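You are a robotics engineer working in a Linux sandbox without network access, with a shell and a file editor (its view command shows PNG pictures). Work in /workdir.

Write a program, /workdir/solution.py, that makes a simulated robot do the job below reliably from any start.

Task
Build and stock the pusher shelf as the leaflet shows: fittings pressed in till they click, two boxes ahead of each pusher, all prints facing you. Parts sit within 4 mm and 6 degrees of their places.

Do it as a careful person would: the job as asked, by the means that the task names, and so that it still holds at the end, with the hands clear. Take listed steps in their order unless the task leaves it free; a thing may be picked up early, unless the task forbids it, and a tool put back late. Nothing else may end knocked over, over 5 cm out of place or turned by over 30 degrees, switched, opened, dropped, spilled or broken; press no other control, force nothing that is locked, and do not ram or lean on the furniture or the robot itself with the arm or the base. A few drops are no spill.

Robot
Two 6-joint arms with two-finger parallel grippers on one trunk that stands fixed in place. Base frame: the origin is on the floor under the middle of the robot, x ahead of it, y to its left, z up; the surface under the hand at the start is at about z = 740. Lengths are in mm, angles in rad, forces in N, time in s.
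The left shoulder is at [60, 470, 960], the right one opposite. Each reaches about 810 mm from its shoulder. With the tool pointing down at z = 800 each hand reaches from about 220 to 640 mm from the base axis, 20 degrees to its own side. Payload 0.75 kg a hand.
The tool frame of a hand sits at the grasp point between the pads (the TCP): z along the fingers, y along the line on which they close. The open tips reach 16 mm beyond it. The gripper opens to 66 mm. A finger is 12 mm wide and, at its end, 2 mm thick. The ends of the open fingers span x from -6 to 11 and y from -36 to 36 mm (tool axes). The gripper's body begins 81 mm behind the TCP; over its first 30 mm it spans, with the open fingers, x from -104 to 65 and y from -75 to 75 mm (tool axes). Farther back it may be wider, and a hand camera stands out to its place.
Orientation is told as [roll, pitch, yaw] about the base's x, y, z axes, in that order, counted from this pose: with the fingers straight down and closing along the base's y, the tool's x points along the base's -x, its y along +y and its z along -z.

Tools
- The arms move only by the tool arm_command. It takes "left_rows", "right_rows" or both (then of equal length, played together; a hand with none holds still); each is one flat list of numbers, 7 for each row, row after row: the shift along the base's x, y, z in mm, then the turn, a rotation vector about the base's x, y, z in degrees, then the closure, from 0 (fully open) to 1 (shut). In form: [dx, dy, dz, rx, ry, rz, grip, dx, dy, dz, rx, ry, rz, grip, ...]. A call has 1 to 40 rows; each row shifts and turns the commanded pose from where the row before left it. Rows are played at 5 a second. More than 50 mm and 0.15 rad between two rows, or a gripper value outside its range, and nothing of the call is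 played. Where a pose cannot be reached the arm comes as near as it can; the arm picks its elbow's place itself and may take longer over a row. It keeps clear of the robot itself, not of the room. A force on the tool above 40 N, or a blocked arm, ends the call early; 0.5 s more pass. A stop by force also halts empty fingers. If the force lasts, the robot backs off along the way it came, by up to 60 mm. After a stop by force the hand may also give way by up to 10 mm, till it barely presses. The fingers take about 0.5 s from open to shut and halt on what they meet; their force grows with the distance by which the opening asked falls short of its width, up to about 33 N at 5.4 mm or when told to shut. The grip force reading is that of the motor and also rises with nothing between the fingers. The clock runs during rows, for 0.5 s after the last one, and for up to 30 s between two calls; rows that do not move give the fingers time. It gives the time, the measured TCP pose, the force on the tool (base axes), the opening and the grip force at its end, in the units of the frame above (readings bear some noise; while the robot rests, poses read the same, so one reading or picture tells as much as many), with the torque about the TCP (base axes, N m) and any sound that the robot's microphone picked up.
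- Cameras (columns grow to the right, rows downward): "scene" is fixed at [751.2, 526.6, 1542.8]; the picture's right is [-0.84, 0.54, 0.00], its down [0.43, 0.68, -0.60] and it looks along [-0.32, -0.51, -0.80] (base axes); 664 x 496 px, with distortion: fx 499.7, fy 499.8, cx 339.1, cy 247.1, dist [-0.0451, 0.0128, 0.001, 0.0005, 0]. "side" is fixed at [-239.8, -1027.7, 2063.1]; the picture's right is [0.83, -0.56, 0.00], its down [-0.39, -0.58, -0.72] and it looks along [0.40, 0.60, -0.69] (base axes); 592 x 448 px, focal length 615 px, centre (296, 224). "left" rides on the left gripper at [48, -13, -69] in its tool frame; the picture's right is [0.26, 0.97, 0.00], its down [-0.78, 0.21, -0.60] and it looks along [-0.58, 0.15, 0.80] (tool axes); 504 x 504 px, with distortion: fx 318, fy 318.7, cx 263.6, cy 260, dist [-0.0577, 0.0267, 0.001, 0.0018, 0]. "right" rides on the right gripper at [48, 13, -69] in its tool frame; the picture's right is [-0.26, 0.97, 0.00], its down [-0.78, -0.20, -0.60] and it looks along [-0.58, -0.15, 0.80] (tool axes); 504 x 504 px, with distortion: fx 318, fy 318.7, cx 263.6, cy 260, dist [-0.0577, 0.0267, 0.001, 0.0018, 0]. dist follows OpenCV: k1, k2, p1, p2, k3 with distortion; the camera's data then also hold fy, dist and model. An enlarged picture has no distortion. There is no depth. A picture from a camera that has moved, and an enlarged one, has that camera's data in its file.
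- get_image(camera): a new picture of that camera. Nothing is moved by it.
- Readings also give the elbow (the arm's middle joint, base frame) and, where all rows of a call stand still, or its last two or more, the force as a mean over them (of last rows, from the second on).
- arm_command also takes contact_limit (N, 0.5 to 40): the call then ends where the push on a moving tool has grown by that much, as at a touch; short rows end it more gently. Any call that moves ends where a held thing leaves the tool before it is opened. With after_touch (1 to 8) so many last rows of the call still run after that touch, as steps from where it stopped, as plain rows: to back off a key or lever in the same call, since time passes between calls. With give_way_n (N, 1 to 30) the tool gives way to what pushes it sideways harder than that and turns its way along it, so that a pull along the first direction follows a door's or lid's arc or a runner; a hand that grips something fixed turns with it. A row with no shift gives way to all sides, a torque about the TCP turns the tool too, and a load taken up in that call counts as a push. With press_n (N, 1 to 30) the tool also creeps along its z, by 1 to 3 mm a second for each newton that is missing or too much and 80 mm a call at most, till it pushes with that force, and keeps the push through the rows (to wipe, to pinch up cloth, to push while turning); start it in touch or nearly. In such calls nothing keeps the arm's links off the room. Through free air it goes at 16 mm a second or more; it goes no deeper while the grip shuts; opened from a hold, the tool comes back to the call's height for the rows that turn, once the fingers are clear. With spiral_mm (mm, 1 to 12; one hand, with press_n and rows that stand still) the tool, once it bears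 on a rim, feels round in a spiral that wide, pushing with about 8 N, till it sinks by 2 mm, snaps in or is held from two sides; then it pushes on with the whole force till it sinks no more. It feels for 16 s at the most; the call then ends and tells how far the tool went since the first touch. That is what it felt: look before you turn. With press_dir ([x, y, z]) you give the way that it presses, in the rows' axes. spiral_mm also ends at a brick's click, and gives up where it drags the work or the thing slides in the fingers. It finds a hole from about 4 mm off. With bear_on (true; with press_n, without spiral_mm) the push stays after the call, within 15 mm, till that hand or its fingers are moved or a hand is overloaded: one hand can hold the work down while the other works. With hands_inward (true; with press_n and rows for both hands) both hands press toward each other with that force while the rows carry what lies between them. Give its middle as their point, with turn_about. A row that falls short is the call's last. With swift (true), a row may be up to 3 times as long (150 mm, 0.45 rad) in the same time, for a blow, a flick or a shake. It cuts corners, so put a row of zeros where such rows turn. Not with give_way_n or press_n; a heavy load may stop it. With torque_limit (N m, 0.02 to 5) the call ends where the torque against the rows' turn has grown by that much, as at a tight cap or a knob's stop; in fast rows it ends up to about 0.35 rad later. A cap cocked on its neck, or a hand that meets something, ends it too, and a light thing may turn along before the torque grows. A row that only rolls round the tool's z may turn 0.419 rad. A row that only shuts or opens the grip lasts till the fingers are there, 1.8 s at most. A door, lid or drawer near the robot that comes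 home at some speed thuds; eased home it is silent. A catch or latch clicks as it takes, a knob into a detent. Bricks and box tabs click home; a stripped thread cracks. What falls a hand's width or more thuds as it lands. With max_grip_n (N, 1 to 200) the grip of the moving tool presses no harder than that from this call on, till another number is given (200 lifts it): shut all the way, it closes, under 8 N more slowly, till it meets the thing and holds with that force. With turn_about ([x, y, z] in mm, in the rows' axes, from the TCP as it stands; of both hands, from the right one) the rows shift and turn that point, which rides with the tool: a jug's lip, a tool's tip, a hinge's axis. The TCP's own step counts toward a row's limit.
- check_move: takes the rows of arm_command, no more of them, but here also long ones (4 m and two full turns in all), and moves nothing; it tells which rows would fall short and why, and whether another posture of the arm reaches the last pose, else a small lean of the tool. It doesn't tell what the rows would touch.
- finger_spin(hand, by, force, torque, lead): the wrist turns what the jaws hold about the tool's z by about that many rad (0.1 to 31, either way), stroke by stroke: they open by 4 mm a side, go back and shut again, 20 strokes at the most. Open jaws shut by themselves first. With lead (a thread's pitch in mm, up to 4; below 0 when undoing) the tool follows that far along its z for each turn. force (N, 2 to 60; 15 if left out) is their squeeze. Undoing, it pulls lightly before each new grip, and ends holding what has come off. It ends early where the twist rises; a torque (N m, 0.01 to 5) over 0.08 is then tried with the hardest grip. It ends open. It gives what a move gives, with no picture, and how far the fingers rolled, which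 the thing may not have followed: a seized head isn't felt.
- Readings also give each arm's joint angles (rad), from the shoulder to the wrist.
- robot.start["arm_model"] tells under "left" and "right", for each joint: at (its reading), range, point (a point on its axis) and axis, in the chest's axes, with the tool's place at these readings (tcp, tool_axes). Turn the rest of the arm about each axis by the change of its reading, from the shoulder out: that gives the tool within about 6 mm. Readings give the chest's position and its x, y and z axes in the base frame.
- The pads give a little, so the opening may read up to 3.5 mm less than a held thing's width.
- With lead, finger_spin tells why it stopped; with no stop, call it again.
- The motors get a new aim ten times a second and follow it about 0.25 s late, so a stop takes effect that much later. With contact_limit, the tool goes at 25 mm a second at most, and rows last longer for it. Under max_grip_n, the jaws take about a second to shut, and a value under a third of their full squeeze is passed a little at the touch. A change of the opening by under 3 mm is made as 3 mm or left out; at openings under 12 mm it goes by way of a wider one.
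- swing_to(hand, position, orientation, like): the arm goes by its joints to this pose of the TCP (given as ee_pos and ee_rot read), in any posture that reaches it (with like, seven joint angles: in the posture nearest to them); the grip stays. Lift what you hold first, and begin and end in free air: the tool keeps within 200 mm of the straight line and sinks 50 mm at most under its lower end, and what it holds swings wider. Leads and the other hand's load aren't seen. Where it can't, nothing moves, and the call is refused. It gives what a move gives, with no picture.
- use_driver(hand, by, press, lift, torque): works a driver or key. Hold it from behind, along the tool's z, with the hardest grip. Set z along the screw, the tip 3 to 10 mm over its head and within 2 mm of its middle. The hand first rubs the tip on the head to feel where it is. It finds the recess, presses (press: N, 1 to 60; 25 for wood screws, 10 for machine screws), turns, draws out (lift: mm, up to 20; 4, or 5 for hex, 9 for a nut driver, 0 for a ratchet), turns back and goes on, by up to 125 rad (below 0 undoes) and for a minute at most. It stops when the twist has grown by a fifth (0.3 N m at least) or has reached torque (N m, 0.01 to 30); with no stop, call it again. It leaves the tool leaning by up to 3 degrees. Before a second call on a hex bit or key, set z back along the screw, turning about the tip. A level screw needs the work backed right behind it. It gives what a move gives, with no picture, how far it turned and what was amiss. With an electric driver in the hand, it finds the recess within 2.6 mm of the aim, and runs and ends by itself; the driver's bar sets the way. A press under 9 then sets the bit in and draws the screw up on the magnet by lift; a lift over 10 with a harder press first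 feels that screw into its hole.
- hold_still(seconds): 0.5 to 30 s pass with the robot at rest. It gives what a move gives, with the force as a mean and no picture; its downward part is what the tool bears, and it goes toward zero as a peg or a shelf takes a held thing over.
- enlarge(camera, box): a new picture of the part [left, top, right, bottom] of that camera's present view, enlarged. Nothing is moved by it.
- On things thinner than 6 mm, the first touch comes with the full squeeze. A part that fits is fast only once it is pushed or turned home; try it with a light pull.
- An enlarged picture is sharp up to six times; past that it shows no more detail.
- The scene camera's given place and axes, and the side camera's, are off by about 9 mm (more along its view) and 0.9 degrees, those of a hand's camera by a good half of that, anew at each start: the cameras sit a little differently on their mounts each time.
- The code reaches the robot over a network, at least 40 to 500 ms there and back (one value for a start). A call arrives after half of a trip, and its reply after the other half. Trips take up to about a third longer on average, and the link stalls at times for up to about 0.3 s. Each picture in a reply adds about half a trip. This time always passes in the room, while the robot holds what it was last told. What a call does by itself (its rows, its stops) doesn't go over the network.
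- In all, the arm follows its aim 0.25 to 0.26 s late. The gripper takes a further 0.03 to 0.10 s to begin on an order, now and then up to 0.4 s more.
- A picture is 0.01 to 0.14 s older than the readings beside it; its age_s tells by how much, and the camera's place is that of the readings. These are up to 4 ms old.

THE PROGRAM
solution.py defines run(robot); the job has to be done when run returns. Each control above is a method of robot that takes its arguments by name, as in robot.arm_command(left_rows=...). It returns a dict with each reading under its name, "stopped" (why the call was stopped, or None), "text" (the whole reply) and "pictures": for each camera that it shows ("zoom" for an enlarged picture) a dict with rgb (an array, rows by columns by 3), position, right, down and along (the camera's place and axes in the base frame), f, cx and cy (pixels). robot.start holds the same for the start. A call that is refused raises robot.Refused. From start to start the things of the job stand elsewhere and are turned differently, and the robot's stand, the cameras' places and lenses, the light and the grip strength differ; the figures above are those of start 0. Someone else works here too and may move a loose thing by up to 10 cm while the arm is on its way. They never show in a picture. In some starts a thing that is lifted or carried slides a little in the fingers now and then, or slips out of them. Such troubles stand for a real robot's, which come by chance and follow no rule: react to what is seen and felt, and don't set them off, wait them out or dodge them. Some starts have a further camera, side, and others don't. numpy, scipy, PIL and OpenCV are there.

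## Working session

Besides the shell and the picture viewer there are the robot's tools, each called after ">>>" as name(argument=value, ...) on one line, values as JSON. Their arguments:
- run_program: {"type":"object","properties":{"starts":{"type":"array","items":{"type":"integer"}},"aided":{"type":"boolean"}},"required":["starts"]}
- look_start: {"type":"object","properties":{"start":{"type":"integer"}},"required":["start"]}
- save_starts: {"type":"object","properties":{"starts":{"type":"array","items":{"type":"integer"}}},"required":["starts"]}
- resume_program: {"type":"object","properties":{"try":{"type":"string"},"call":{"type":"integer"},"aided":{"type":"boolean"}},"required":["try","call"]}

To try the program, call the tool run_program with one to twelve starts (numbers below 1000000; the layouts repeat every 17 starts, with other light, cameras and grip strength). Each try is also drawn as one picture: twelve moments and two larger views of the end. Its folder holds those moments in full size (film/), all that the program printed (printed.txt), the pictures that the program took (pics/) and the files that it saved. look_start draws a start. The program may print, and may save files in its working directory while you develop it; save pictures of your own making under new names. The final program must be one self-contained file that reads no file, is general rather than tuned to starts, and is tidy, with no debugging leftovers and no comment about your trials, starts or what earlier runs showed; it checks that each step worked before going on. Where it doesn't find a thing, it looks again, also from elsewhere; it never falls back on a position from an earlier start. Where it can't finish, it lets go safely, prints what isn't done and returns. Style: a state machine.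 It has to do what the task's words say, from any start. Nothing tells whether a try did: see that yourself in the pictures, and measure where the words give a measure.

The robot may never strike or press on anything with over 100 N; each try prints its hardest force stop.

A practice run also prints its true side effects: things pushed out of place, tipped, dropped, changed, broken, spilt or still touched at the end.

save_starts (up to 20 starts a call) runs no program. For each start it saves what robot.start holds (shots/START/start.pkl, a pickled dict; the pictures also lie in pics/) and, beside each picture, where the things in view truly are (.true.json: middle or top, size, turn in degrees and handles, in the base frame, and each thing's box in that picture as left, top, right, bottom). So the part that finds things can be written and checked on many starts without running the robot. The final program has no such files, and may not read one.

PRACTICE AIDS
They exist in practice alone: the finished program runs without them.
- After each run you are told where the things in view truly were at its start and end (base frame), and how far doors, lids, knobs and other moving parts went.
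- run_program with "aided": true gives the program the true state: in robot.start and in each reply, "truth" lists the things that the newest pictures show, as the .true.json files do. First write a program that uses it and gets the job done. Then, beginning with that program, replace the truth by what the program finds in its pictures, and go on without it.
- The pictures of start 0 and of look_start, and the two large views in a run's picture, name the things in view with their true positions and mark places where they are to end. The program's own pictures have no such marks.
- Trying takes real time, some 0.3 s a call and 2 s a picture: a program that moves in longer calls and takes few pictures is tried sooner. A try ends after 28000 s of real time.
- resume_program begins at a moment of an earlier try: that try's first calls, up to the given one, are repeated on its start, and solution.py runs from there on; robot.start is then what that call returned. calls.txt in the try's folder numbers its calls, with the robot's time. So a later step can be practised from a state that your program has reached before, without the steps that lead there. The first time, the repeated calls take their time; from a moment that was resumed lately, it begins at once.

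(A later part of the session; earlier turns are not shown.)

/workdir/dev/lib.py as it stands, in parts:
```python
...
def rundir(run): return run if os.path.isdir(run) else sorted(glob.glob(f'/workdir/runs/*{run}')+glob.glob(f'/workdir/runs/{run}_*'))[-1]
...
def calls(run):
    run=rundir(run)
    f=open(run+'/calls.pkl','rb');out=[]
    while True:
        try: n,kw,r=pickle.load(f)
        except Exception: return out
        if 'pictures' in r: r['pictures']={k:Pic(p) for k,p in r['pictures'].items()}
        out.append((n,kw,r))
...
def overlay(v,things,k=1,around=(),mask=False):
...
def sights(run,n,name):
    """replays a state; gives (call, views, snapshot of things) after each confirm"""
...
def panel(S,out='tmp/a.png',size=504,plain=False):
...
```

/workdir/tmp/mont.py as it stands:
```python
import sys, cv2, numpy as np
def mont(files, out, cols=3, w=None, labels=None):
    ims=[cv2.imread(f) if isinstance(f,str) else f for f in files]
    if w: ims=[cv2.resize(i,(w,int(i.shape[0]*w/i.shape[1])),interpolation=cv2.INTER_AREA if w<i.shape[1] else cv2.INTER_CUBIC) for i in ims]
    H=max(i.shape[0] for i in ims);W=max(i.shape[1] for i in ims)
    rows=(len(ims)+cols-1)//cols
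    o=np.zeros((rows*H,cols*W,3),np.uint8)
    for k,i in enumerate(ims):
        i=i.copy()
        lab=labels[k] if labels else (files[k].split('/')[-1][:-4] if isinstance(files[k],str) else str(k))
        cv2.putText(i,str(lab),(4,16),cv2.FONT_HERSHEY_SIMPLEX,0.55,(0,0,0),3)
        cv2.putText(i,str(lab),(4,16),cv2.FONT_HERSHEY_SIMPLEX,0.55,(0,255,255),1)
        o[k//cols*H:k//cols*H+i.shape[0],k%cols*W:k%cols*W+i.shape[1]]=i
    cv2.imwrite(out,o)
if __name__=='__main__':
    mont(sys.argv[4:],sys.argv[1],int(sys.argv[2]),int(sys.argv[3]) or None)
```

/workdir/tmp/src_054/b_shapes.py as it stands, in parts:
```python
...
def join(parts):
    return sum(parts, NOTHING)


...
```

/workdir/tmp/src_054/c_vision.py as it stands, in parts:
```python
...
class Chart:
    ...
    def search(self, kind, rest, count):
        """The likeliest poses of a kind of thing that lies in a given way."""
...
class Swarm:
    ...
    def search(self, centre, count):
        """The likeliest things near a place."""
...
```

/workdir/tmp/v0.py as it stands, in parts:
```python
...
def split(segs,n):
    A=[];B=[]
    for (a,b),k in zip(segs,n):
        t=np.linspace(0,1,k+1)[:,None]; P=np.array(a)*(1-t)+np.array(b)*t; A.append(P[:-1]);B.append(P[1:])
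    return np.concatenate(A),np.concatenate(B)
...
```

```bash
cd /workdir && export OMP_NUM_THREADS=1 OPENBLAS_NUM_THREADS=1 && sed -n 256,280p src/e_plan.py; grep -n "^\[9[3-6][0-9] " -A0 runs/054_start107/log.txt; sed -n 581,586p runs/054_start107/log.txt | cut -c200-900; python3 - <<'E'
exec(open('/workdir/dev/lib.py').read())
C=calls('054_start107')
for n in range(948,972):
    c=C[n]
    T=[t for t in c[2].get('truth',[]) if 'strip' in t['name']]
    print(n,c[0],[(t['centre'],t['yaw'],t['tilt'],t['foot_top_z']) for t in T],c[2].get('left_ee_pos'),c[2].get('right_ee_pos'),c[2].get('right_width'),c[2].get('right_contact_force'))
S=sights('054_start107',950,'hand_over');panel([S[0],S[-1]],plain=True)
E
```

```text
            for pose in self.spots(thing, thing.pose[Z, :3], self.obstacles(thing) + keep_out, (side, BUILDER if seats else side))[:400]:
                score, grip = self.best_grip(thing, picks, self.pick_scores(side, thing, pose, picks))
                if seats and score > best.score:
                    score = min(score, max(self.best_grip(thing, seat, self.pick_scores(BUILDER, thing, pose, seat))[0] for seat in seats))
                if score > best.score:
                    best = Plan(score, thing, None, [Leg(side, grip, pose)])
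                tested += best.score > UNFIT / 2
                if tested > 50:
                    break
        return best

    def plan_put_down(self, arm):
        """Gets rid of what an arm holds: back into the stand, or onto a free place."""
        thing, grip, _ = arm.load
        obstacles = self.obstacles(thing)
        slots = [self.stand.pose @ IN_STAND[thing.kind]] if thing.kind in IN_STAND else []
        for poses in (slots, self.spots(thing, -grip.pose[:3, Z], obstacles, [arm.side])):
            tools = np.array(poses).reshape(-1, 1, 4, 4) @ grip.pose
            scores = self.rate(arm.side, shift(z=np.array([50, 22, 0])) @ tools, grip.opening, obstacles)
            if scores.max(initial=UNFIT) > UNFIT / 2:
                return Plan(scores.max(), thing, None, [Leg(arm.side, grip, poses[scores.argmax()])])
        raise Trouble(f"there is no place to put the {thing.kind} down")

    def plan_drag(self, thing):
        """Draws a flat thing with a fingertip to where a hand can take it."""
569:[933 t=1889] check 
--
572:[938 t=1898] step_done 
573:[938 t=1898] choose 
574:[938 t=1898] reach strip price strip score 15 at [400.4 132.3 764. ] legs [('left', 3, 23), ('right', 3, 38)]
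--
579:[948 t=1918] pick 
--
581:[950 t=1921] hand_over 
--
587:[963 t=1941] insert 
--
589:[969 t=1954] fit_in 

 -13.6]    955 measure st62 fl73 d=[ 0.8  0.4 -0.5  0.2  0.2 -0.1] drift [ 0  0  0 -1  0  0] [-2  0 -1  1 -5  3] hand [-0.8  0.2  3.2  0.3  0.6  0.1] 0.1s




948 arm_command [([394.0, 131.0, 764.0], -96.0, 0, [746.0, 782.0])] [402.2, 192.1, 785.2] [396.9, -316.1, 933.5] 65.9 [1.7, 1.2, -0.4]
949 arm_command [([394.0, 131.0, 764.0], -96.0, 1, [746.0, 783.0])] [401.9, 192.0, 785.1] [396.9, -316.1, 933.6] 65.9 [0.0, 1.6, 0.8]
950 arm_command [([395.0, 131.0, 810.0], -95.0, 1, [792.0, 829.0])] [402.1, 192.3, 830.9] [396.8, -316.2, 933.6] 65.9 [0.6, -0.1, -0.4]
951 arm_command [([356.0, 17.0, 921.0], -133.0, 20, [892.0, 950.0])] [395.1, 68.9, 933.2] [396.9, -316.2, 933.8] 65.9 [1.3, 1.0, -0.9]
952 arm_command [([356.0, 17.0, 921.0], -133.0, 20, [892.0, 950.0])] [395.2, 68.7, 933.4] [395.9, -317.4, 933.1] 23.6 [0.6, 0.0, -0.8]
953 arm_command [([357.0, 17.0, 921.0], -133.0, 21, [893.0, 950.0])] [395.6, 68.1, 933.5] [318.9, -1.4, 989.4] 23.6 [0.5, 1.1, 2.4]
954 get_image [([357.0, 17.0, 922.0], -133.0, 21, [893.0, 950.0])] None None None None
955 get_image [([357.0, 16.0, 922.0], -133.0, 21, [893.0, 950.0])] None None None None
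956 arm_command [([357.0, 16.0, 922.0], -133.0, 21, [893.0, 950.0])] [395.8, 67.7, 933.7] [344.0, 3.6, 957.0] 23.6 [-3.4, -6.3, -0.1]
957 get_image [([357.0, 16.0, 922.0], -133.0, 21, [893.0, 950.0])] None None None None
958 get_image [([357.0, 16.0, 922.0], -133.0, 21, [893.0, 951.0])] None None None None
959 arm_command [([357.0, 16.0, 922.0], -133.0, 21, [893.0, 951.0])] [395.9, 67.6, 933.8] [345.6, 4.6, 949.9] 23.6 [-1.9, -4.0, 1.3]
960 arm_command [([357.0, 16.0, 922.0], -133.0, 21, [893.0, 951.0])] [395.9, 67.4, 933.9] [358.3, 7.5, 931.0] 23.6 [0.4, 0.1, 2.2]
961 arm_command [([357.0, 16.0, 921.0], -133.0, 21, [893.0, 950.0])] [396.0, 67.6, 933.6] [359.4, 7.1, 930.5] 1.7 [0.9, 0.5, 2.6]
962 arm_command [([357.0, 16.0, 921.0], -133.0, 21, [892.0, 949.0])] [395.9, 67.1, 934.0] [359.7, 6.8, 930.1] 1.7 [1.0, 0.1, 1.7]
963 arm_command [([357.0, 16.0, 920.0], -133.0, 21, [892.0, 949.0])] [399.4, 90.2, 967.3] [359.7, 6.5, 929.6] 1.7 [-0.3, 0.6, 0.7]
964 arm_command [([357.0, 15.0, 919.0], -133.0, 22, [891.0, 948.0])] [324.6, 396.8, 1044.1] [359.5, 6.3, 928.6] 1.7 [-0.1, -0.5, 1.3]
965 arm_command [([493.0, -178.0, 911.0], -92.0, 14, [889.0, 934.0])] [324.3, 397.1, 1043.9] [491.7, -182.4, 926.1] 1.7 [5.0, 2.7, 0.6]
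966 arm_command [([493.0, -178.0, 911.0], -92.0, 14, [889.0, 934.0])] [323.8, 397.9, 1043.7] [491.6, -182.5, 926.1] 1.7 [4.3, 2.2, 0.4]
967 arm_command [([492.0, -178.0, 912.0], -92.0, 14, [889.0, 934.0])] [368.3, -56.2, 866.8] [491.2, -182.8, 926.2] 1.7 [2.9, 1.8, -0.9]
968 get_image [([492.0, -178.0, 912.0], -92.0, 14, [889.0, 934.0])] None None None None
969 enlarge [([492.0, -178.0, 912.0], -92.0, 14, [889.0, 934.0])] None None None None
970 arm_command [([492.0, -170.0, 776.0], -89.0, 14, [758.0, 794.0])] [369.1, -57.5, 867.5] [494.1, -173.9, 793.0] 1.7 [-5.5, -1.9, 4.1]
971 arm_command [([492.0, -170.0, 776.0], -88.0, 14, [757.0, 794.0])] [369.1, -57.6, 867.6] [494.5, -173.9, 792.5] 1.7 [-7.0, -1.6, 3.2]
```

View /workdir/tmp/a.png

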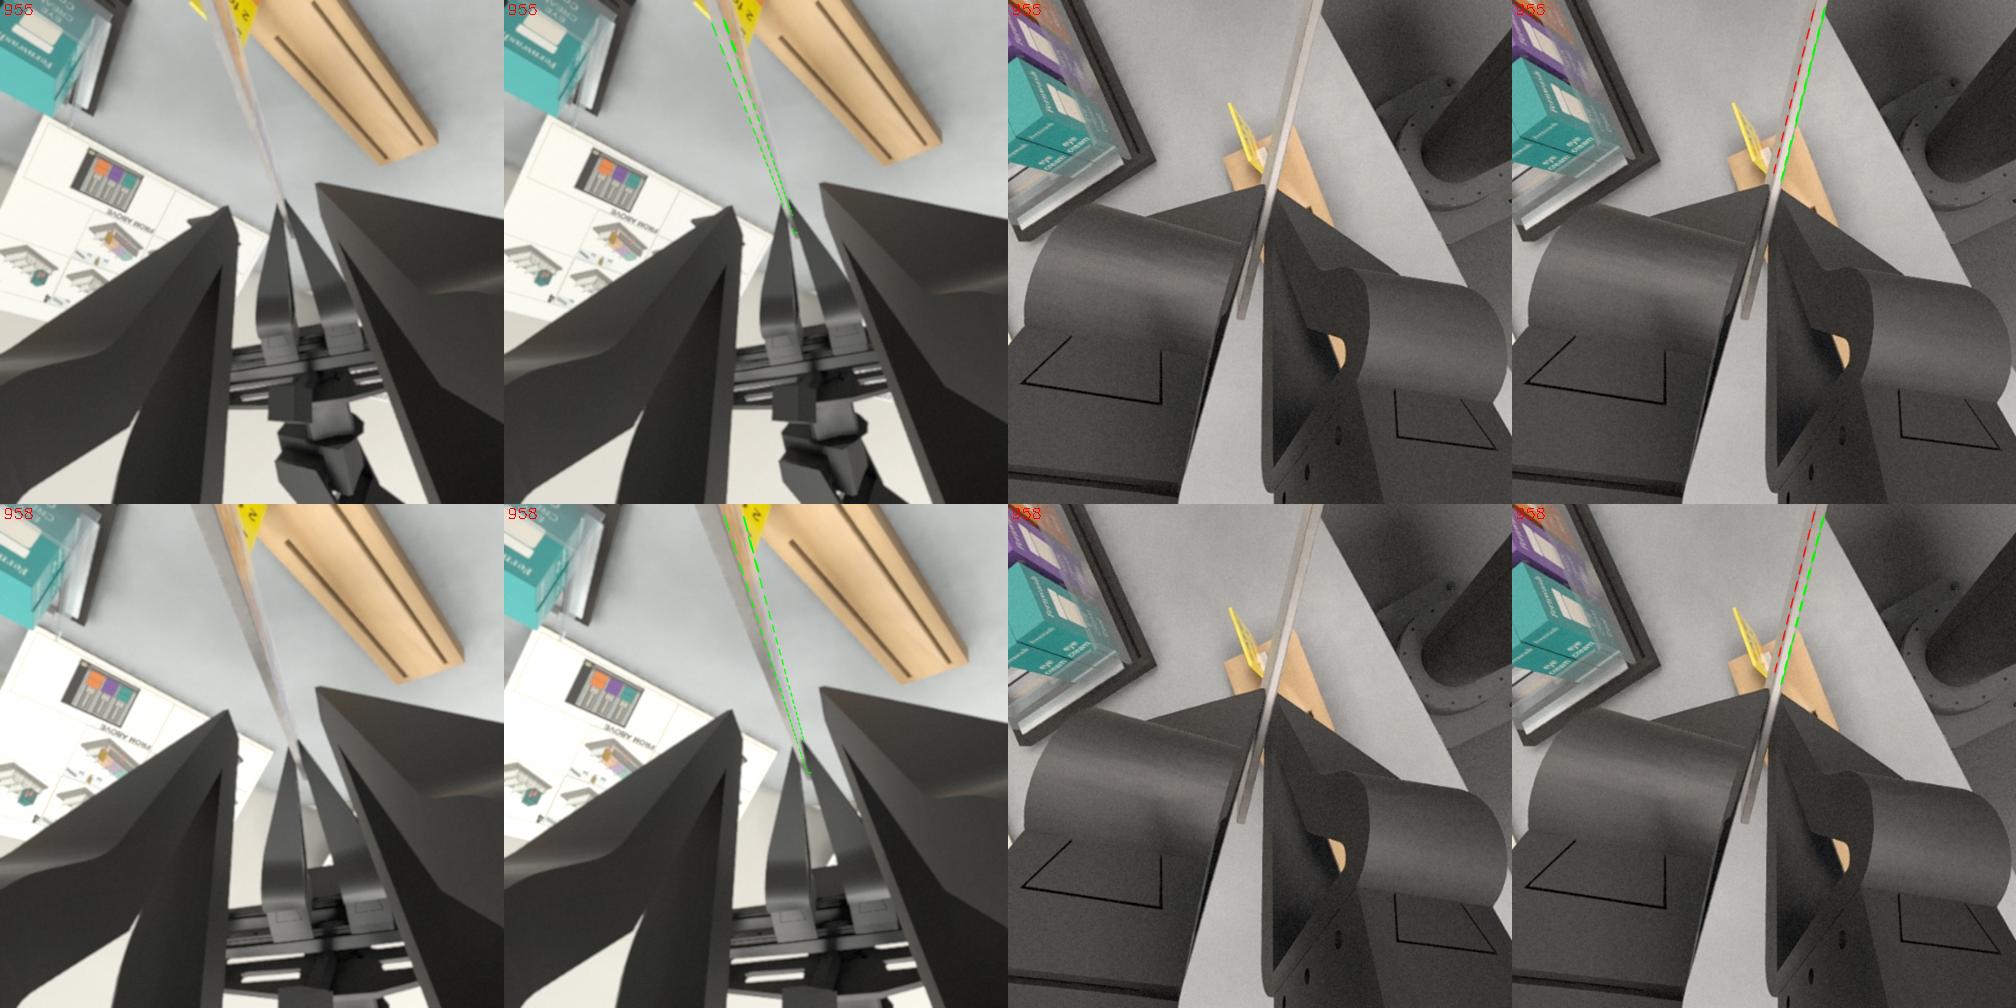

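```bash
cd /workdir && cat > dev/handoff.py <<'E'
import re,sys,glob,os
for run in sys.argv[1:]:
    L=open(run+'/log.txt').read().split('\n');cur=None;st=None;out=[]
    for l in L:
        m=re.match(r'\[\d+ t=\d+\] (\w+) (.*)',l)
        if m:
            st=m[1]
            if st=='reach': cur=[m[2].split()[0],re.findall(r"\('(\w)\w+', ([\d.]+), (\d+)\)",m[2]),None]
        elif st in('fit_in','stock') and cur and cur[2] is None and ' hand [' in l:
            cur[2]=[float(x) for x in re.search(r' hand \[(.*?)\]',l)[1].split()]
            if cur[0] in os.environ.get('K','strip'): print(os.path.basename(run),cur[0],' '.join('%s%s/%s'%x for x in cur[1]),cur[2])
E
K=strip python3 dev/handoff.py runs/050* runs/053* runs/054* | sort -k3,3 -s; K="fence flag" python3 dev/handoff.py runs/050* runs/053* runs/054* | grep " l[0-9]"|sort -k2,2 -s
```

```text
050_start73 strip l3/23 r3/38 [0.9, -0.4, 4.3, -1.6, -1.6, 0.1]
054_start107 strip l3/23 r3/38 [-4.5, -0.2, -11.4, 0.4, 2.2, -0.1]
050_start68 strip r3/0 [8.4, -0.4, 2.8, 0.4, -0.1, 0.0]
050_start70 strip r3/0 [5.8, 0.3, -5.2, -0.8, -0.1, 0.2]
053_start102 strip r3/0 [4.7, -0.5, 1.0, -0.6, -0.9, -0.3]
053_start104 strip r3/0 [5.5, -0.0, -1.1, -0.1, -0.4, 0.3]
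053_start106 strip r3/0 [6.8, -0.1, -2.9, 1.2, 0.7, 0.6]
053_start95 strip r3/0 [4.0, 0.4, -4.3, -0.8, 0.0, -0.4]
050_start66 strip r3/15 [7.1, -0.4, -1.0, 0.6, 0.2, -0.1]
050_start74 strip r3/15 [4.0, -0.6, 1.4, -0.3, 0.4, -0.2]
053_start100 strip r3/15 [4.7, -0.3, -1.6, 0.5, 0.2, 0.3]
053_start96 strip r3/15 [6.0, 0.2, -3.8, 0.6, 0.6, 0.2]
053_start97 strip r3/15 [6.7, -0.4, 0.5, 0.8, 0.1, -0.2]
054_start108 strip r3/15 [4.7, -0.2, -1.2, 1.1, 0.3, -0.4]
054_start109 strip r3/15 [6.7, -0.3, -2.0, 1.1, 0.1, 0.7]
054_start110 strip r3/15 [5.6, -0.2, 0.1, 0.7, -0.0, 0.1]
054_start114 strip r3/15 [6.3, -0.4, -1.9, 0.5, 0.3, -0.3]
054_start117 strip r3/15 [5.9, -0.2, 0.7, 0.6, 0.1, 0.1]
053_start99 strip r3/23 [5.0, -0.1, -2.3, 0.4, -0.2, 0.2]
050_start69 strip r3/30 [1.1, 0.0, -8.8, 1.2, 0.1, -0.8]
053_start103 strip r3/30 [0.6, 0.0, -9.0, -0.5, -0.6, 0.2]
054_start111 strip r3/30 [-0.2, -0.0, -7.2, -0.2, -0.5, -0.1]
054_start116 strip r3/30 [17.7, -0.2, -14.8, -0.5, -0.7, 0.2]
050_start67 strip r3/8 [6.4, 0.4, -4.9, -0.7, -1.2, 0.1]
050_start71 strip r3/8 [5.2, 0.1, -5.1, -0.4, -0.6, 0.2]
050_start78 strip r3/8 [4.1, 0.1, -4.1, 0.3, 0.2, 0.4]
050_start81 strip r3/8 [4.0, 0.4, -5.8, -0.5, -0.6, -0.1]
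053_start101 strip r3/8 [6.2, -0.7, -1.7, 1.0, -0.2, 0.9]
053_start105 strip r3/8 [7.9, 0.1, -3.7, -0.3, 0.9, -0.3]
053_start98 strip r3/8 [4.0, 0.0, -3.5, 0.0, -0.7, -0.4]
054_start112 strip r3/8 [3.5, -0.0, -2.6, 0.5, 0.3, -0.3]
054_start113 strip r3/8 [6.9, 0.4, -4.2, 0.3, 0.3, -0.1]
054_start115 strip r3/8 [3.4, 0.3, -4.6, -1.0, -0.8, -0.1]
054_start118 strip r3/8 [8.5, 0.3, -5.7, 0.9, 1.2, 0.6]
```

```bash
cd /workdir && grep -A32 "reach strip" runs/054_start116/log.txt | cut -c1-220; grep -h "force on the tool" -B12 runs/053_start99/log.txt | cut -c1-220
```

```text
[955 t=1719] reach strip price strip score 17 at [347.4 149.9 764. ] legs [('right', 3, 30)]
      try 77 [-4.8  7.9  0. ]      try 78 [-5.1 -3.4  0. ]      try 63 [-5. -2.  0.]    959 measure st89 st85 d=[ 2.8  0.5 -0.7 -0.5 -1.2  0.5] drift [1 0 0 2 2 1] 0.1s
    962 measure st82 d=[0.6 0.8 0.  0.5 1.7 0. ] drift [ 1 -4 -2  2 -1  0] 0.1s
    963 home_in 1 moves left [-0.8  0.2  0.7]
    967 home_in 3 moves left [-0.9 -0.6 -0.7]
[967 t=1739] pick 
    968 take width 1.9 tip [346.6 160.2 778.4]
[969 t=1742] insert 
      try 59 [-1.9  1.   0. ]      try 24 [0. 0. 0.]      try 23 [0. 0. 0.]      try 59 [ -1.8 -12.6   0. ]      try 59 [-2.  14.6  0. ]      try 26 [0. 0. 0.]      try 22 [0. 0. 0.]      try 59 [10.8  1.1  0. ]      try
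[973 t=1750] fit_in 
    976 home_in 2 moves left [ 0.6 -0.2 -0.3]
    978 measure de51 st60 fe50 fl60 di25 di0 di5 di24 tr17 tr0 tr0 d=[ 9.1 -1.3  0.   0.   0.   0. ] drift [-2 -5 -4 -1 -4 -2] [-2 -4  2 -3  9 -4] hand [ 17.7  -0.2 -14.8  -0.5  -0.7   0.2] 0.7s
      sight [-5.3 -7.4 17.3 13.9  0.3  0.6]
    984 home_in 5 moves left [-0.2 -0.5 -1.2]
    986 measure de62 st66 fe55 di18 di0 di14 di45 tr0 tr0 tr0 d=[-8.1 -1.7  0.   0.   0.  -0.2] drift [ 0  1 -1  3  0  2] [ 2  2  1 -1 -3 -2] hand [ 16.    0.2 -15.8   0.5  -1.1   0.2] 0.8s
      sight [-2.9  2.  11.8 13.8  0.1 -0.5]
    989 home_in 3 moves left [ 0.1 -0.4  0.5]
    991 measure de55 st68 fe54 fl27 di42 di0 di10 di44 tr7 tr0 tr0 d=[-2.6 -0.6  0.   0.   0.   0.2] drift [-1  2  1  2  1  2] [ 4  3  1  2 -5 -1] hand [ 12.9   0.  -14.3  -0.1  -0.8   0.4] 0.8s
      sight [-3.7 -0.2 12.2 13.2 -0.3  0.2]
    992 home_in 1 moves left [ 0.2 -0.2  0.1]
    994 ease F [-0.6 -1.3  1.2] tip [ 458.5 -117.4  774.1]
    996 measure de57 st68 fe54 fl31 di51 di0 di14 di36 tr25 tr0 tr0 d=[ 0.4 -1.6  0.   0.   0.  -0.6] drift [-1  2  1 -3  4 -2] [ 5  2  1  1 -4 -6] hand [  8.9   0.3 -12.8   0.3  -3.6  -0.3] 0.8s
      sight [-8.7  0.9  8.8 15.1  3.1  1.3]
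    1001 home_in 3 moves left [-0.2  0.5 -0.1]
    1003 measure de57 st78 fe52 fl19 di35 di0 di11 di41 tr0 tr0 tr0 d=[2.1 1.7 0.  0.  0.  0.3] drift [-1  0  1  1  3  2] [ 3  2  1  0 -2 -2] hand [ 3.7  0.1 -9.7  0.1 -2.9  0.1] 0.8s
      sight [-2.8 -3.1 14.1 13.6 -0.5 -0.9]
    1009 home_in 6 moves left [ 1.   0.  -0.5]
    1011 measure de58 st77 fe64 fl6 di30 di0 di4 di4 tr4 tr0 tr0 d=[ 8.8 -5.6  0.   0.   0.  -0.1] drift [-2 -4 -3  1 -1  1] [ 1 -3  0 -4  6 -5] hand [ 3.   0.2 -9.7  0.  -2.8 -0.1] 0.9s
      sight [-5.7 -8.8 18.1 14.4  0.4  0.2]
    1018 home_in 6 moves left [ 0.1 -1.5 -2.9]
    1020 measure de57 st80 fe57 di40 di0 di8 di5 tr23 tr0 tr0 d=[-0.2 -2.6  0.   0.   0.   0.9] drift [-3 -5 -3 -3 -3 -2] [ 1 -4 -1  0  1  0] hand [ 4.1  0.3 -9.6  0.2 -4.4  0.8] 0.8s
      sight [-2.8 -0.6 15.9 14.7 -0.5 -1.1]
    1022 home_in 2 moves left [ 0.6 -0.6 -2.4]
    784 measure de43 pu76 or20 fe69 di43 di63 di61 di66 tr64 tr63 tr72 d=[0.6 0.6 0.  0.  0.  0.1] drift [ 2 -1  1  2  7  3] [1 1 1 6 1 3] hand [ 0.1 -0.2 -0.5  0.3 -2.3 -0.1] 1.1s
      try 42 [-0.2  1.4  0. ]      try 34 [ 1.  -0.8  0. ]      try 32 [ 2.7 -8.2  0. ]      try 32 [1.7 5.3 0. ]      try 38 [-4.3 12.3  0. ]      try 26 [0. 0. 0.]      try 24 [0. 0. 0.]      try 30 [11.2  1.6  0. ]   
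      sight [-0.8  4.3 53.4  0.5  0.5  0.4]
    787 ease F [-2.8  1.8 16.8] tip [ 486.4 -138.2  878.2]
    787 home_in 2 moves left [ 1.  -0.6 -7.6]
    797 ease F [-1.  -1.7 18.1] tip [ 488.9 -137.   877.8]
    797 home_in 7 moves left [-2.   3.4 -7.2]
    799 measure de42 pu76 or21 fe67 di42 di63 di65 di65 tr63 tr61 tr74 d=[-0.5 -0.3  0.   0.   0.  -0.1] drift [2 0 1 1 8 3] [1 1 1 6 3 3] hand [ 0.1 -0.2 -0.9  0.4 -2.1 -0.2] 1.3s
      try 41 [-0.2  1.4  0. ]      try 34 [ 1.2 -0.6  0. ]      try 31 [ 3.2 -7.8  0. ]      try 31 [2.1 5.7 0. ]      try 37 [-3.1 13.2  0. ]      try 26 [0. 0. 0.]      try 24 [0. 0. 0.]      try 31 [11.6  2.6  0. ]   
      sight [ 0.9  7.2 53.2 -0.1 -0.1 -0.2]
    807 ease F [ 0.9 -2.4 21.6] tip [ 487.8 -134.9  877.3]
    807 home_in 7 moves left [-1.6  0.3 -7.2]
  TROUBLE in stock the right arm was stopped: stopped in row 8 (right hand): the force on the tool passed its limit at 40 N (the readings are from after the stop); the commanded pose is now the measured one
```

```bash
cd /workdir && K="fence flag divider track teal" python3 dev/handoff.py runs/050* runs/053* runs/054* > tmp/o1.txt; python3 - <<'E'
import re,numpy as np,collections
np.set_printoptions(precision=1,suppress=True)
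D=collections.defaultdict(list)
for l in open('/workdir/tmp/o1.txt'):
    a,b=l.split('[');a=a.split();k=(a[1],' '.join(re.sub('/\d+','',x) for x in a[2:]))
    if a[1] in('fence','flag'): k+=(a[-1].split('/')[1],)
    D[k].append(eval('['+b))
for k in sorted(D):
    v=np.array(D[k]);print(k,len(v),'mean',v.mean(0)[[0,2,4]],'sd',v.std(0)[[0,2,4]],'max',abs(v).max(0)[[0,2,4]])
E
```

```text
('divider', 'l44 r2.4') 99 mean [-1.3  1.4  0. ] sd [2.7 2.4 1. ] max [8.4 9.2 5.3]
('divider', 'r2.4') 42 mean [ 0.5 -0.2 -0.4] sd [1.6 1.7 0.5] max [4.3 5.  1.8]
('fence', 'r4', '0') 8 mean [ 1.1 -1.2  0.7] sd [0.8 2.3 0.4] max [2.7 4.4 1.3]
('fence', 'r4', '15') 10 mean [ 1.2 -1.3  0.5] sd [1.1 1.5 0.3] max [3.3 4.1 1. ]
('fence', 'r4', '23') 13 mean [ 0.9 -0.8  0.1] sd [1.1 1.2 0.6] max [3.3 3.3 1.1]
('fence', 'r4', '8') 4 mean [ 0.3 -0.4 -0.2] sd [0.7 0.3 2.2] max [1.4 0.7 3.9]
('flag', 'r10', '0') 30 mean [-0.2  1.9 -0.2] sd [1.2 1.6 1. ] max [3.  6.1 2.1]
('flag', 'r10', '15') 2 mean [0.2 1.6 0.9] sd [0.6 0.4 0. ] max [0.8 2.  0.9]
('flag', 'r10', '8') 1 mean [ 1.9 -0.1  0.3] sd [0. 0. 0.] max [1.9 0.1 0.3]
('teal', 'r28') 69 mean [ 0.   0.3 -0.1] sd [1.1 1.8 0.4] max [4.5 7.3 1.2]
('track', 'r3.5') 13 mean [ 1.2  1.  -1.3] sd [3.2 1.3 0.8] max [12.   2.4  2.3]
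('track', 'r30') 94 mean [-0.1  0.   0. ] sd [3.4 1.  0.8] max [31.4  3.1  3.7]<stdin>:5: SyntaxWarning: invalid escape sequence '\d'
```

```bash
cd /workdir && export OMP_NUM_THREADS=1 OPENBLAS_NUM_THREADS=1 && python3 - <<'E'
exec(open('/workdir/dev/lib.py').read())
def S_(run,kind,state,nth=0):
    L=open(rundir(run)+'/log.txt').read().split('\n');i=[k for k,l in enumerate(L) if 'reach '+kind in l][0]
    n=[int(l[1:].split()[0]) for l in L[i:] if l.startswith('[') and l.split()[2]==state][0]
    return sights(run,n,state)
A=S_('054_start116','strip','reach');B=S_('054_start111','strip','reach');Cc=S_('054_start108','strip','reach')
rows=[]
for S in (A,B,Cc):
    row=[]
    for n,views,things,idx in (S[0],S[-1]):
        row+=[overlay(views[0],[]),overlay(views[0],[t for t in things if t.kind in('strip','stand','flag')])]
    rows.append(np.hstack(row))
cv2.imwrite('tmp/a.png',np.vstack(rows))
E
```

```text
(no output)
```

View /workdir/tmp/a.png

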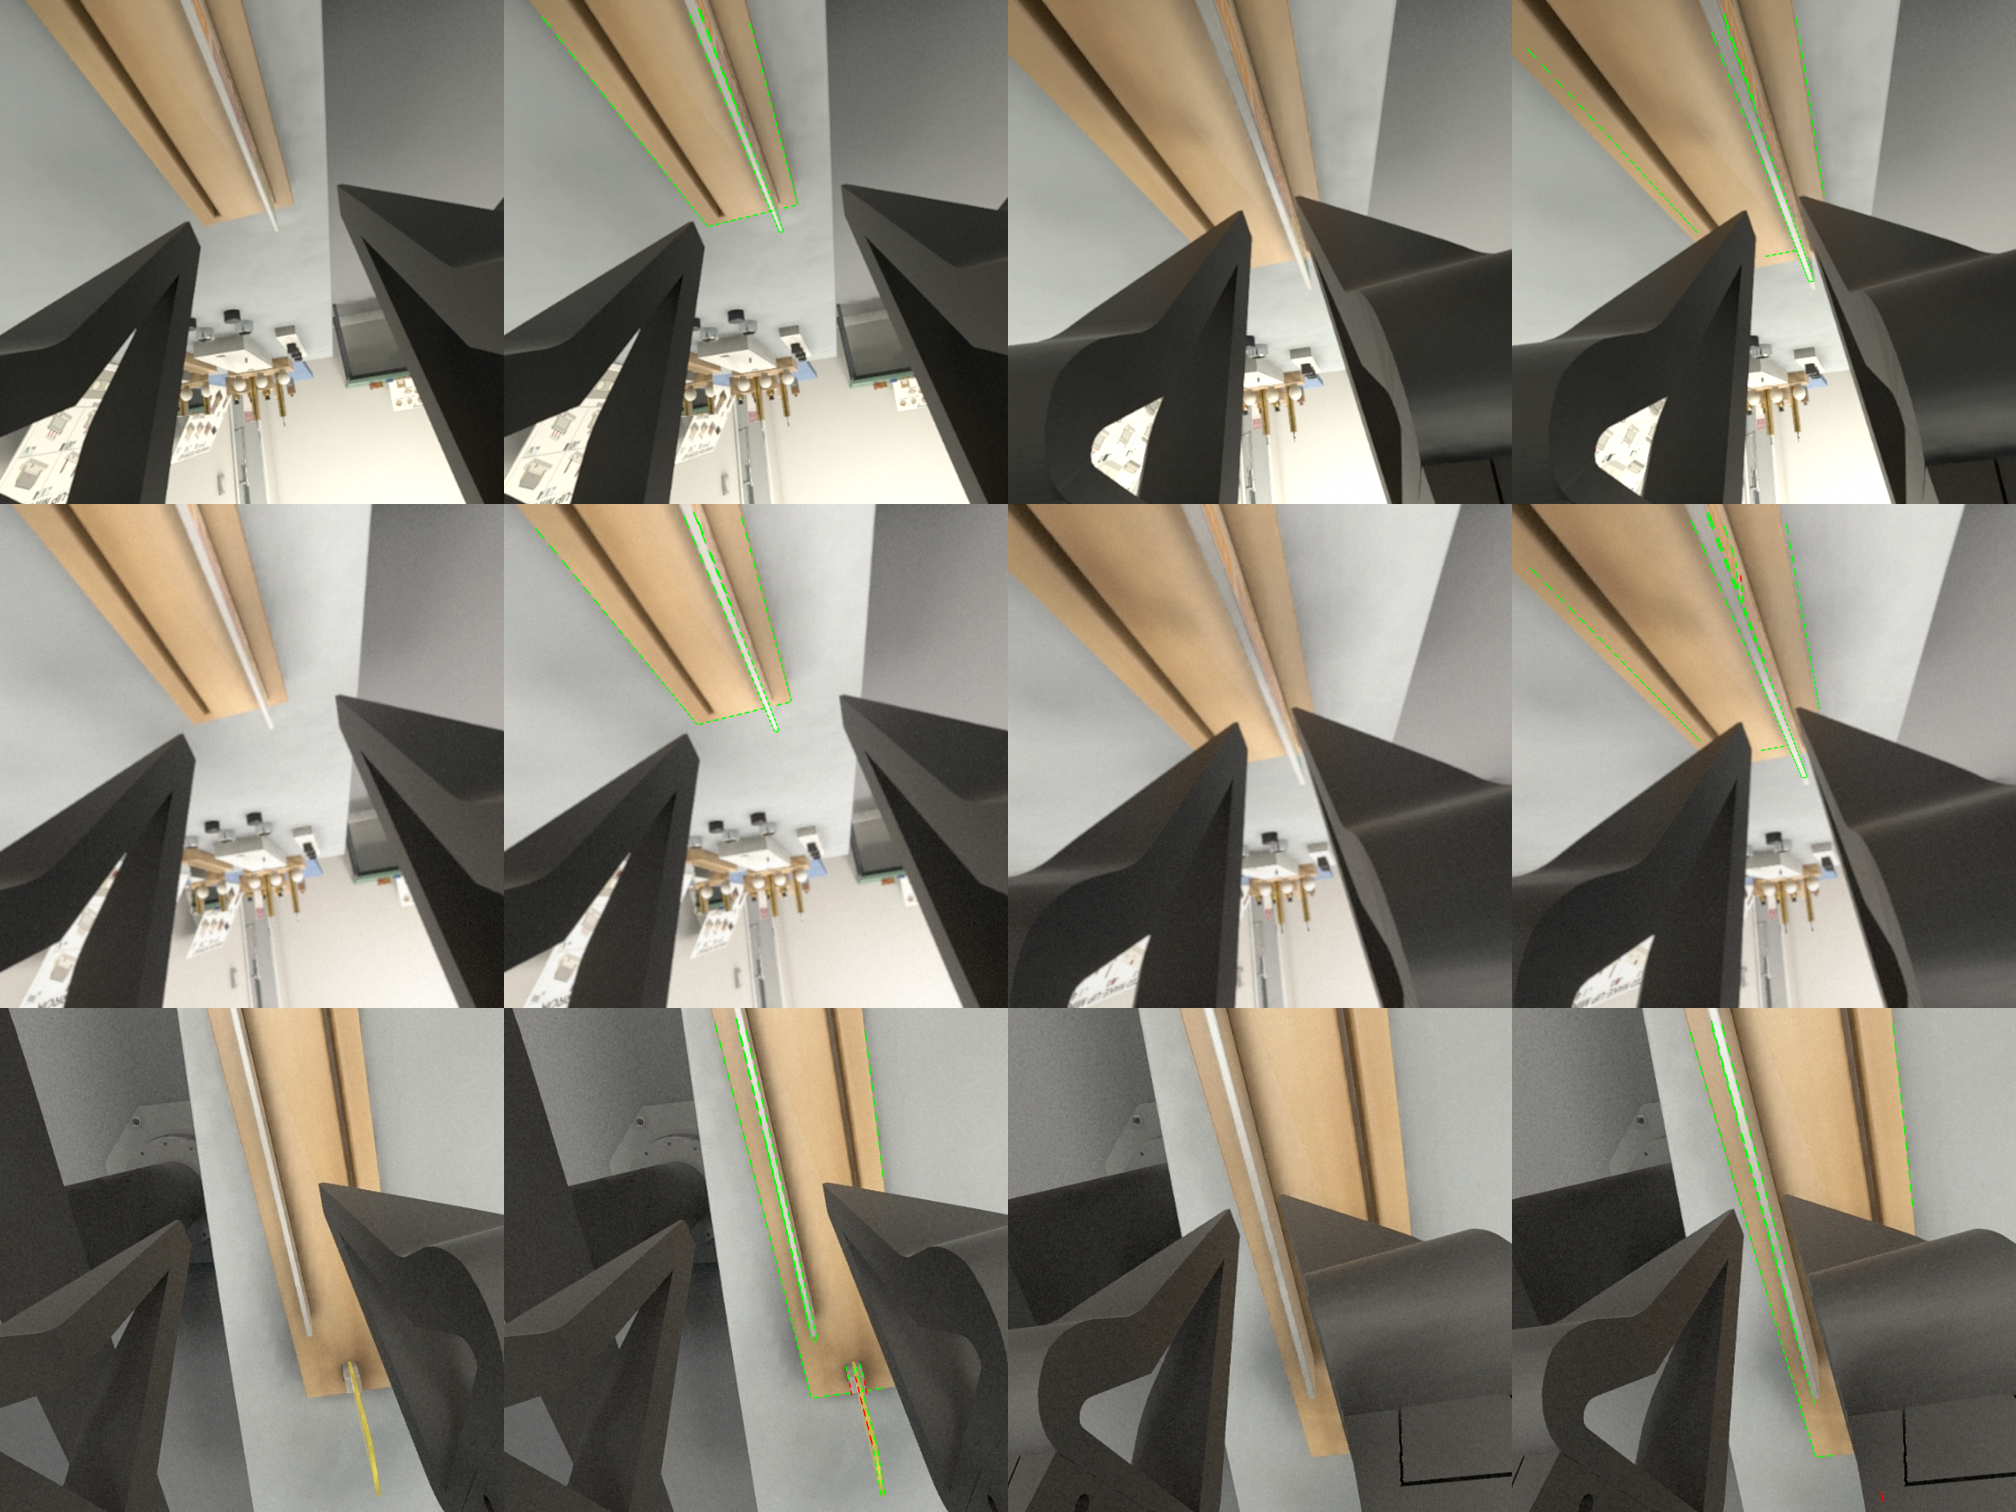

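```bash
cd /workdir && export OMP_NUM_THREADS=1 OPENBLAS_NUM_THREADS=1 && for r in runs/053* runs/054*; do echo -n "$(basename $r) "; grep -A8 "reach strip price" $r/log.txt | grep -o "legs.*\|take width.*" | head -2 | tr '\n' ' '; grep -A8 "reach fence" $r/log.txt | grep -o "legs.*\|take width.*" | tail -2 | tr '\n' ' '; echo; done; python3 - <<'E'
exec(open('/workdir/dev/lib.py').read())
C=calls('054_start116')
for n in range(958,975):
    c=C[n]
    T=[t for t in c[2].get('truth',[]) if 'strip' in t['name']]
    print(n,c[0],[(t['centre'],t['yaw'],t['tilt'],t['foot_top_z'],t['size']) for t in T],c[2].get('right_ee_pos'),c[2].get('right_width'),c[2].get('right_contact_force'))
E
```

```text
053_start100 legs [('right', 3, 15)] take width 1.8 tip [351.9  83.4 773.4] legs [('right', 4, 23)] take width 3.0 tip [393.4  93.4 783.8] 
053_start101 legs [('right', 3, 8)] take width 1.9 tip [300.3  74.6 771. ] legs [('right', 4, 15)] take width 2.9 tip [341.6  78.2 786.3] 
053_start102 legs [('right', 3, 0)] take width 1.8 tip [288.4 -41.4 772.9] legs [('right', 4, 0)] take width 3.0 tip [329.7 -50.4 784.3] 
053_start103 legs [('right', 3, 30)] take width 1.9 tip [335.7 156.8 771.8] legs [('right', 4, 23)] take width 2.9 tip [371.8  90.  784.6] 
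053_start104 legs [('right', 3, 0)] take width 1.7 tip [343.9 -48.1 773.8] legs [('right', 4, 0)] take width 2.9 tip [381.4 -58.  784.6] 
053_start105 legs [('right', 3, 8)] take width 1.8 tip [330.5  42.7 770.9] legs [('right', 4, 15)] take width 2.9 tip [372.9  45.7 785. ] 
053_start106 legs [('right', 3, 0)] take width 1.8 tip [368.8 -21.5 772.6] legs [('right', 4, 0)] take width 2.9 tip [409.9 -13.4 784.5] 
053_start95 legs [('right', 3, 0)] take width 2.0 tip [300.4  20.7 771.6] legs [('right', 4, 0)] take width 2.7 tip [342.4  15.5 782.7] 
053_start96 legs [('right', 3, 15)] take width 1.9 tip [320.8  78.8 771.5] legs [('right', 4, 15)] take width 3.0 tip [362.   80.5 784.4] 
053_start97 legs [('right', 3, 15)] take width 1.9 tip [311.3 106.8 773.3] legs [('right', 4, 23)] take width 2.9 tip [352.3 114.5 783.8] 
053_start98 legs [('right', 3, 8)] take width 1.9 tip [278.4  54.3 772.6] legs [('right', 4, 8)] take width 2.9 tip [318.   46.2 785.1] 
053_start99 legs [('right', 3, 23)] take width 1.8 tip [348.5  97.8 771.4] legs [('right', 4, 23)] take width 2.9 tip [388.8  95.1 784.1] 
054_start107 legs [('left', 3, 23), ('right', 3, 38)] take width 1.7 tip [406.3 183.6 773.7] legs [('right', 4, 23)] take width 2.9 tip [434.9  72.6 785.1] 
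054_start108 legs [('right', 3, 15)] take width 1.7 tip [293.4 101.8 772.4] legs [('right', 4, 8)] take width 2.9 tip [343.1  58.7 783.4] 
054_start109 legs [('right', 3, 15)] take width 1.9 tip [269.5  99.7 771.7] legs [('right', 4, 15)] take width 3.0 tip [312.7 101.6 782.6] 
054_start110 legs [('right', 3, 15)] take width 1.7 tip [369.   89.  772.7] legs [('right', 4, 15)] take width 3.1 tip [410.   39.2 784.1] 
054_start111 legs [('right', 3, 30)] take width 1.8 tip [373.6 118.9 772.2] legs [('right', 4, 15)] take width 2.9 tip [412.2  53.5 783.7] 
054_start112 legs [('right', 3, 8)] take width 1.8 tip [301.5  16.  773. ] legs [('right', 4, 0)] take width 2.8 tip [344.3  19.3 785.6] 
054_start113 legs [('right', 3, 8)] take width 1.9 tip [319.   77.7 772.2] legs [('right', 4, 15)] take width 2.9 tip [362.   83.7 785.9] 
054_start114 legs [('right', 3, 15)] take width 1.8 tip [309.1 108.1 770.9] legs [('right', 4, 23)] take width 2.8 tip [350.6 114.9 784.3] 
054_start115 legs [('right', 3, 8)] take width 1.9 tip [278.9  52.7 772. ] legs [('right', 4, 8)] take width 2.9 tip [319.5  43.3 785.4] 
054_start116 legs [('right', 3, 30)] take width 1.9 tip [346.6 160.2 778.4] legs [('right', 4, 23)] take width 3.0 tip [387.8  96.1 786.5] 
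054_start117 legs [('right', 3, 15)] take width 1.9 tip [351.2  80.7 772.6] legs [('right', 4, 23)] take width 2.9 tip [392.1  91.4 785.6] 
054_start118 legs [('right', 3, 8)] take width 1.9 tip [299.8  74.  770.6] legs [('right', 4, 15)] take width 3.0 tip [341.8  84.5 784.8] 
958 arm_command [([341.0, 150.0, 764.0], -88.0, 0, [746.0, 782.0], [180.0, 3.0, 36.0])] [336.9, 135.9, 851.4] 45.1 [-5.5, -9.0, 0.5]
959 get_image [([341.0, 150.0, 764.0], -88.0, 0, [746.0, 782.0], [180.0, 3.0, 36.0])] None None None
960 arm_command [([341.0, 150.0, 764.0], -88.0, 0, [746.0, 782.0], [180.0, 3.0, 36.0])] [337.2, 137.2, 851.9] 15.9 [-1.1, 0.2, 0.4]
961 arm_command [([341.0, 150.0, 764.0], -88.0, 0, [746.0, 782.0], [180.0, 3.0, 36.0])] [345.9, 146.7, 805.5] 15.9 [-4.3, -9.2, 0.5]
962 get_image [([341.0, 150.0, 764.0], -88.0, 0, [746.0, 782.0], [180.0, 3.0, 36.0])] None None None
963 arm_command [([341.0, 150.0, 764.0], -88.0, 0, [746.0, 782.0], [180.0, 3.0, 36.0])] [345.7, 148.6, 802.5] 15.9 [-5.1, -9.9, 0.8]
964 arm_command [([341.0, 150.0, 764.0], -88.0, 0, [746.0, 782.0], [180.0, 3.0, 36.0])] [344.4, 150.2, 785.5] 15.9 [-3.5, -5.0, 1.7]
965 arm_command [([341.0, 150.0, 764.0], -88.0, 0, [746.0, 782.0], [180.0, 3.0, 36.0])] [344.4, 147.5, 778.6] 15.9 [2.1, 1.9, 0.6]
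966 arm_command [([341.0, 150.0, 764.0], -88.0, 0, [746.0, 782.0], [180.0, 3.0, 36.0])] [348.0, 152.8, 796.5] 15.9 [-4.2, -6.9, 0.7]
967 arm_command [([341.0, 150.0, 764.0], -88.0, 0, [746.0, 782.0], [180.0, 3.0, 36.0])] [346.1, 149.5, 784.2] 15.9 [2.1, 3.6, -2.0]
968 arm_command [([343.0, 152.0, 769.0], -88.0, 1, [751.0, 788.0], [180.0, 3.0, 36.0])] [345.8, 150.3, 789.5] 1.9 [-4.5, -6.6, 0.2]
969 arm_command [([338.0, 141.0, 813.0], -88.0, 1, [794.0, 831.0], [180.0, 3.0, 36.0])] [340.9, 139.9, 833.0] 1.9 [4.3, 8.9, -1.1]
970 arm_command [([451.0, -139.0, 921.0], -89.0, 14, [901.0, 941.0], [180.0, 3.0, 36.0])] [448.8, -139.7, 939.5] 1.9 [4.3, 2.7, -1.6]
971 arm_command [([451.0, -140.0, 921.0], -89.0, 14, [901.0, 941.0], [180.0, 3.0, 36.0])] [448.4, -140.1, 939.6] 1.9 [3.7, 3.1, -1.0]
972 get_image [([451.0, -140.0, 921.0], -89.0, 14, [901.0, 941.0], [180.0, 3.0, 36.0])] None None None
973 enlarge [([451.0, -140.0, 921.0], -89.0, 14, [901.0, 941.0], [180.0, 3.0, 36.0])] None None None
974 arm_command [([452.0, -116.0, 779.0], -89.0, 14, [761.0, 797.0], [180.0, 3.0, 36.0])] [450.1, -116.4, 798.5] 1.9 [-3.1, -2.9, 1.0]
```

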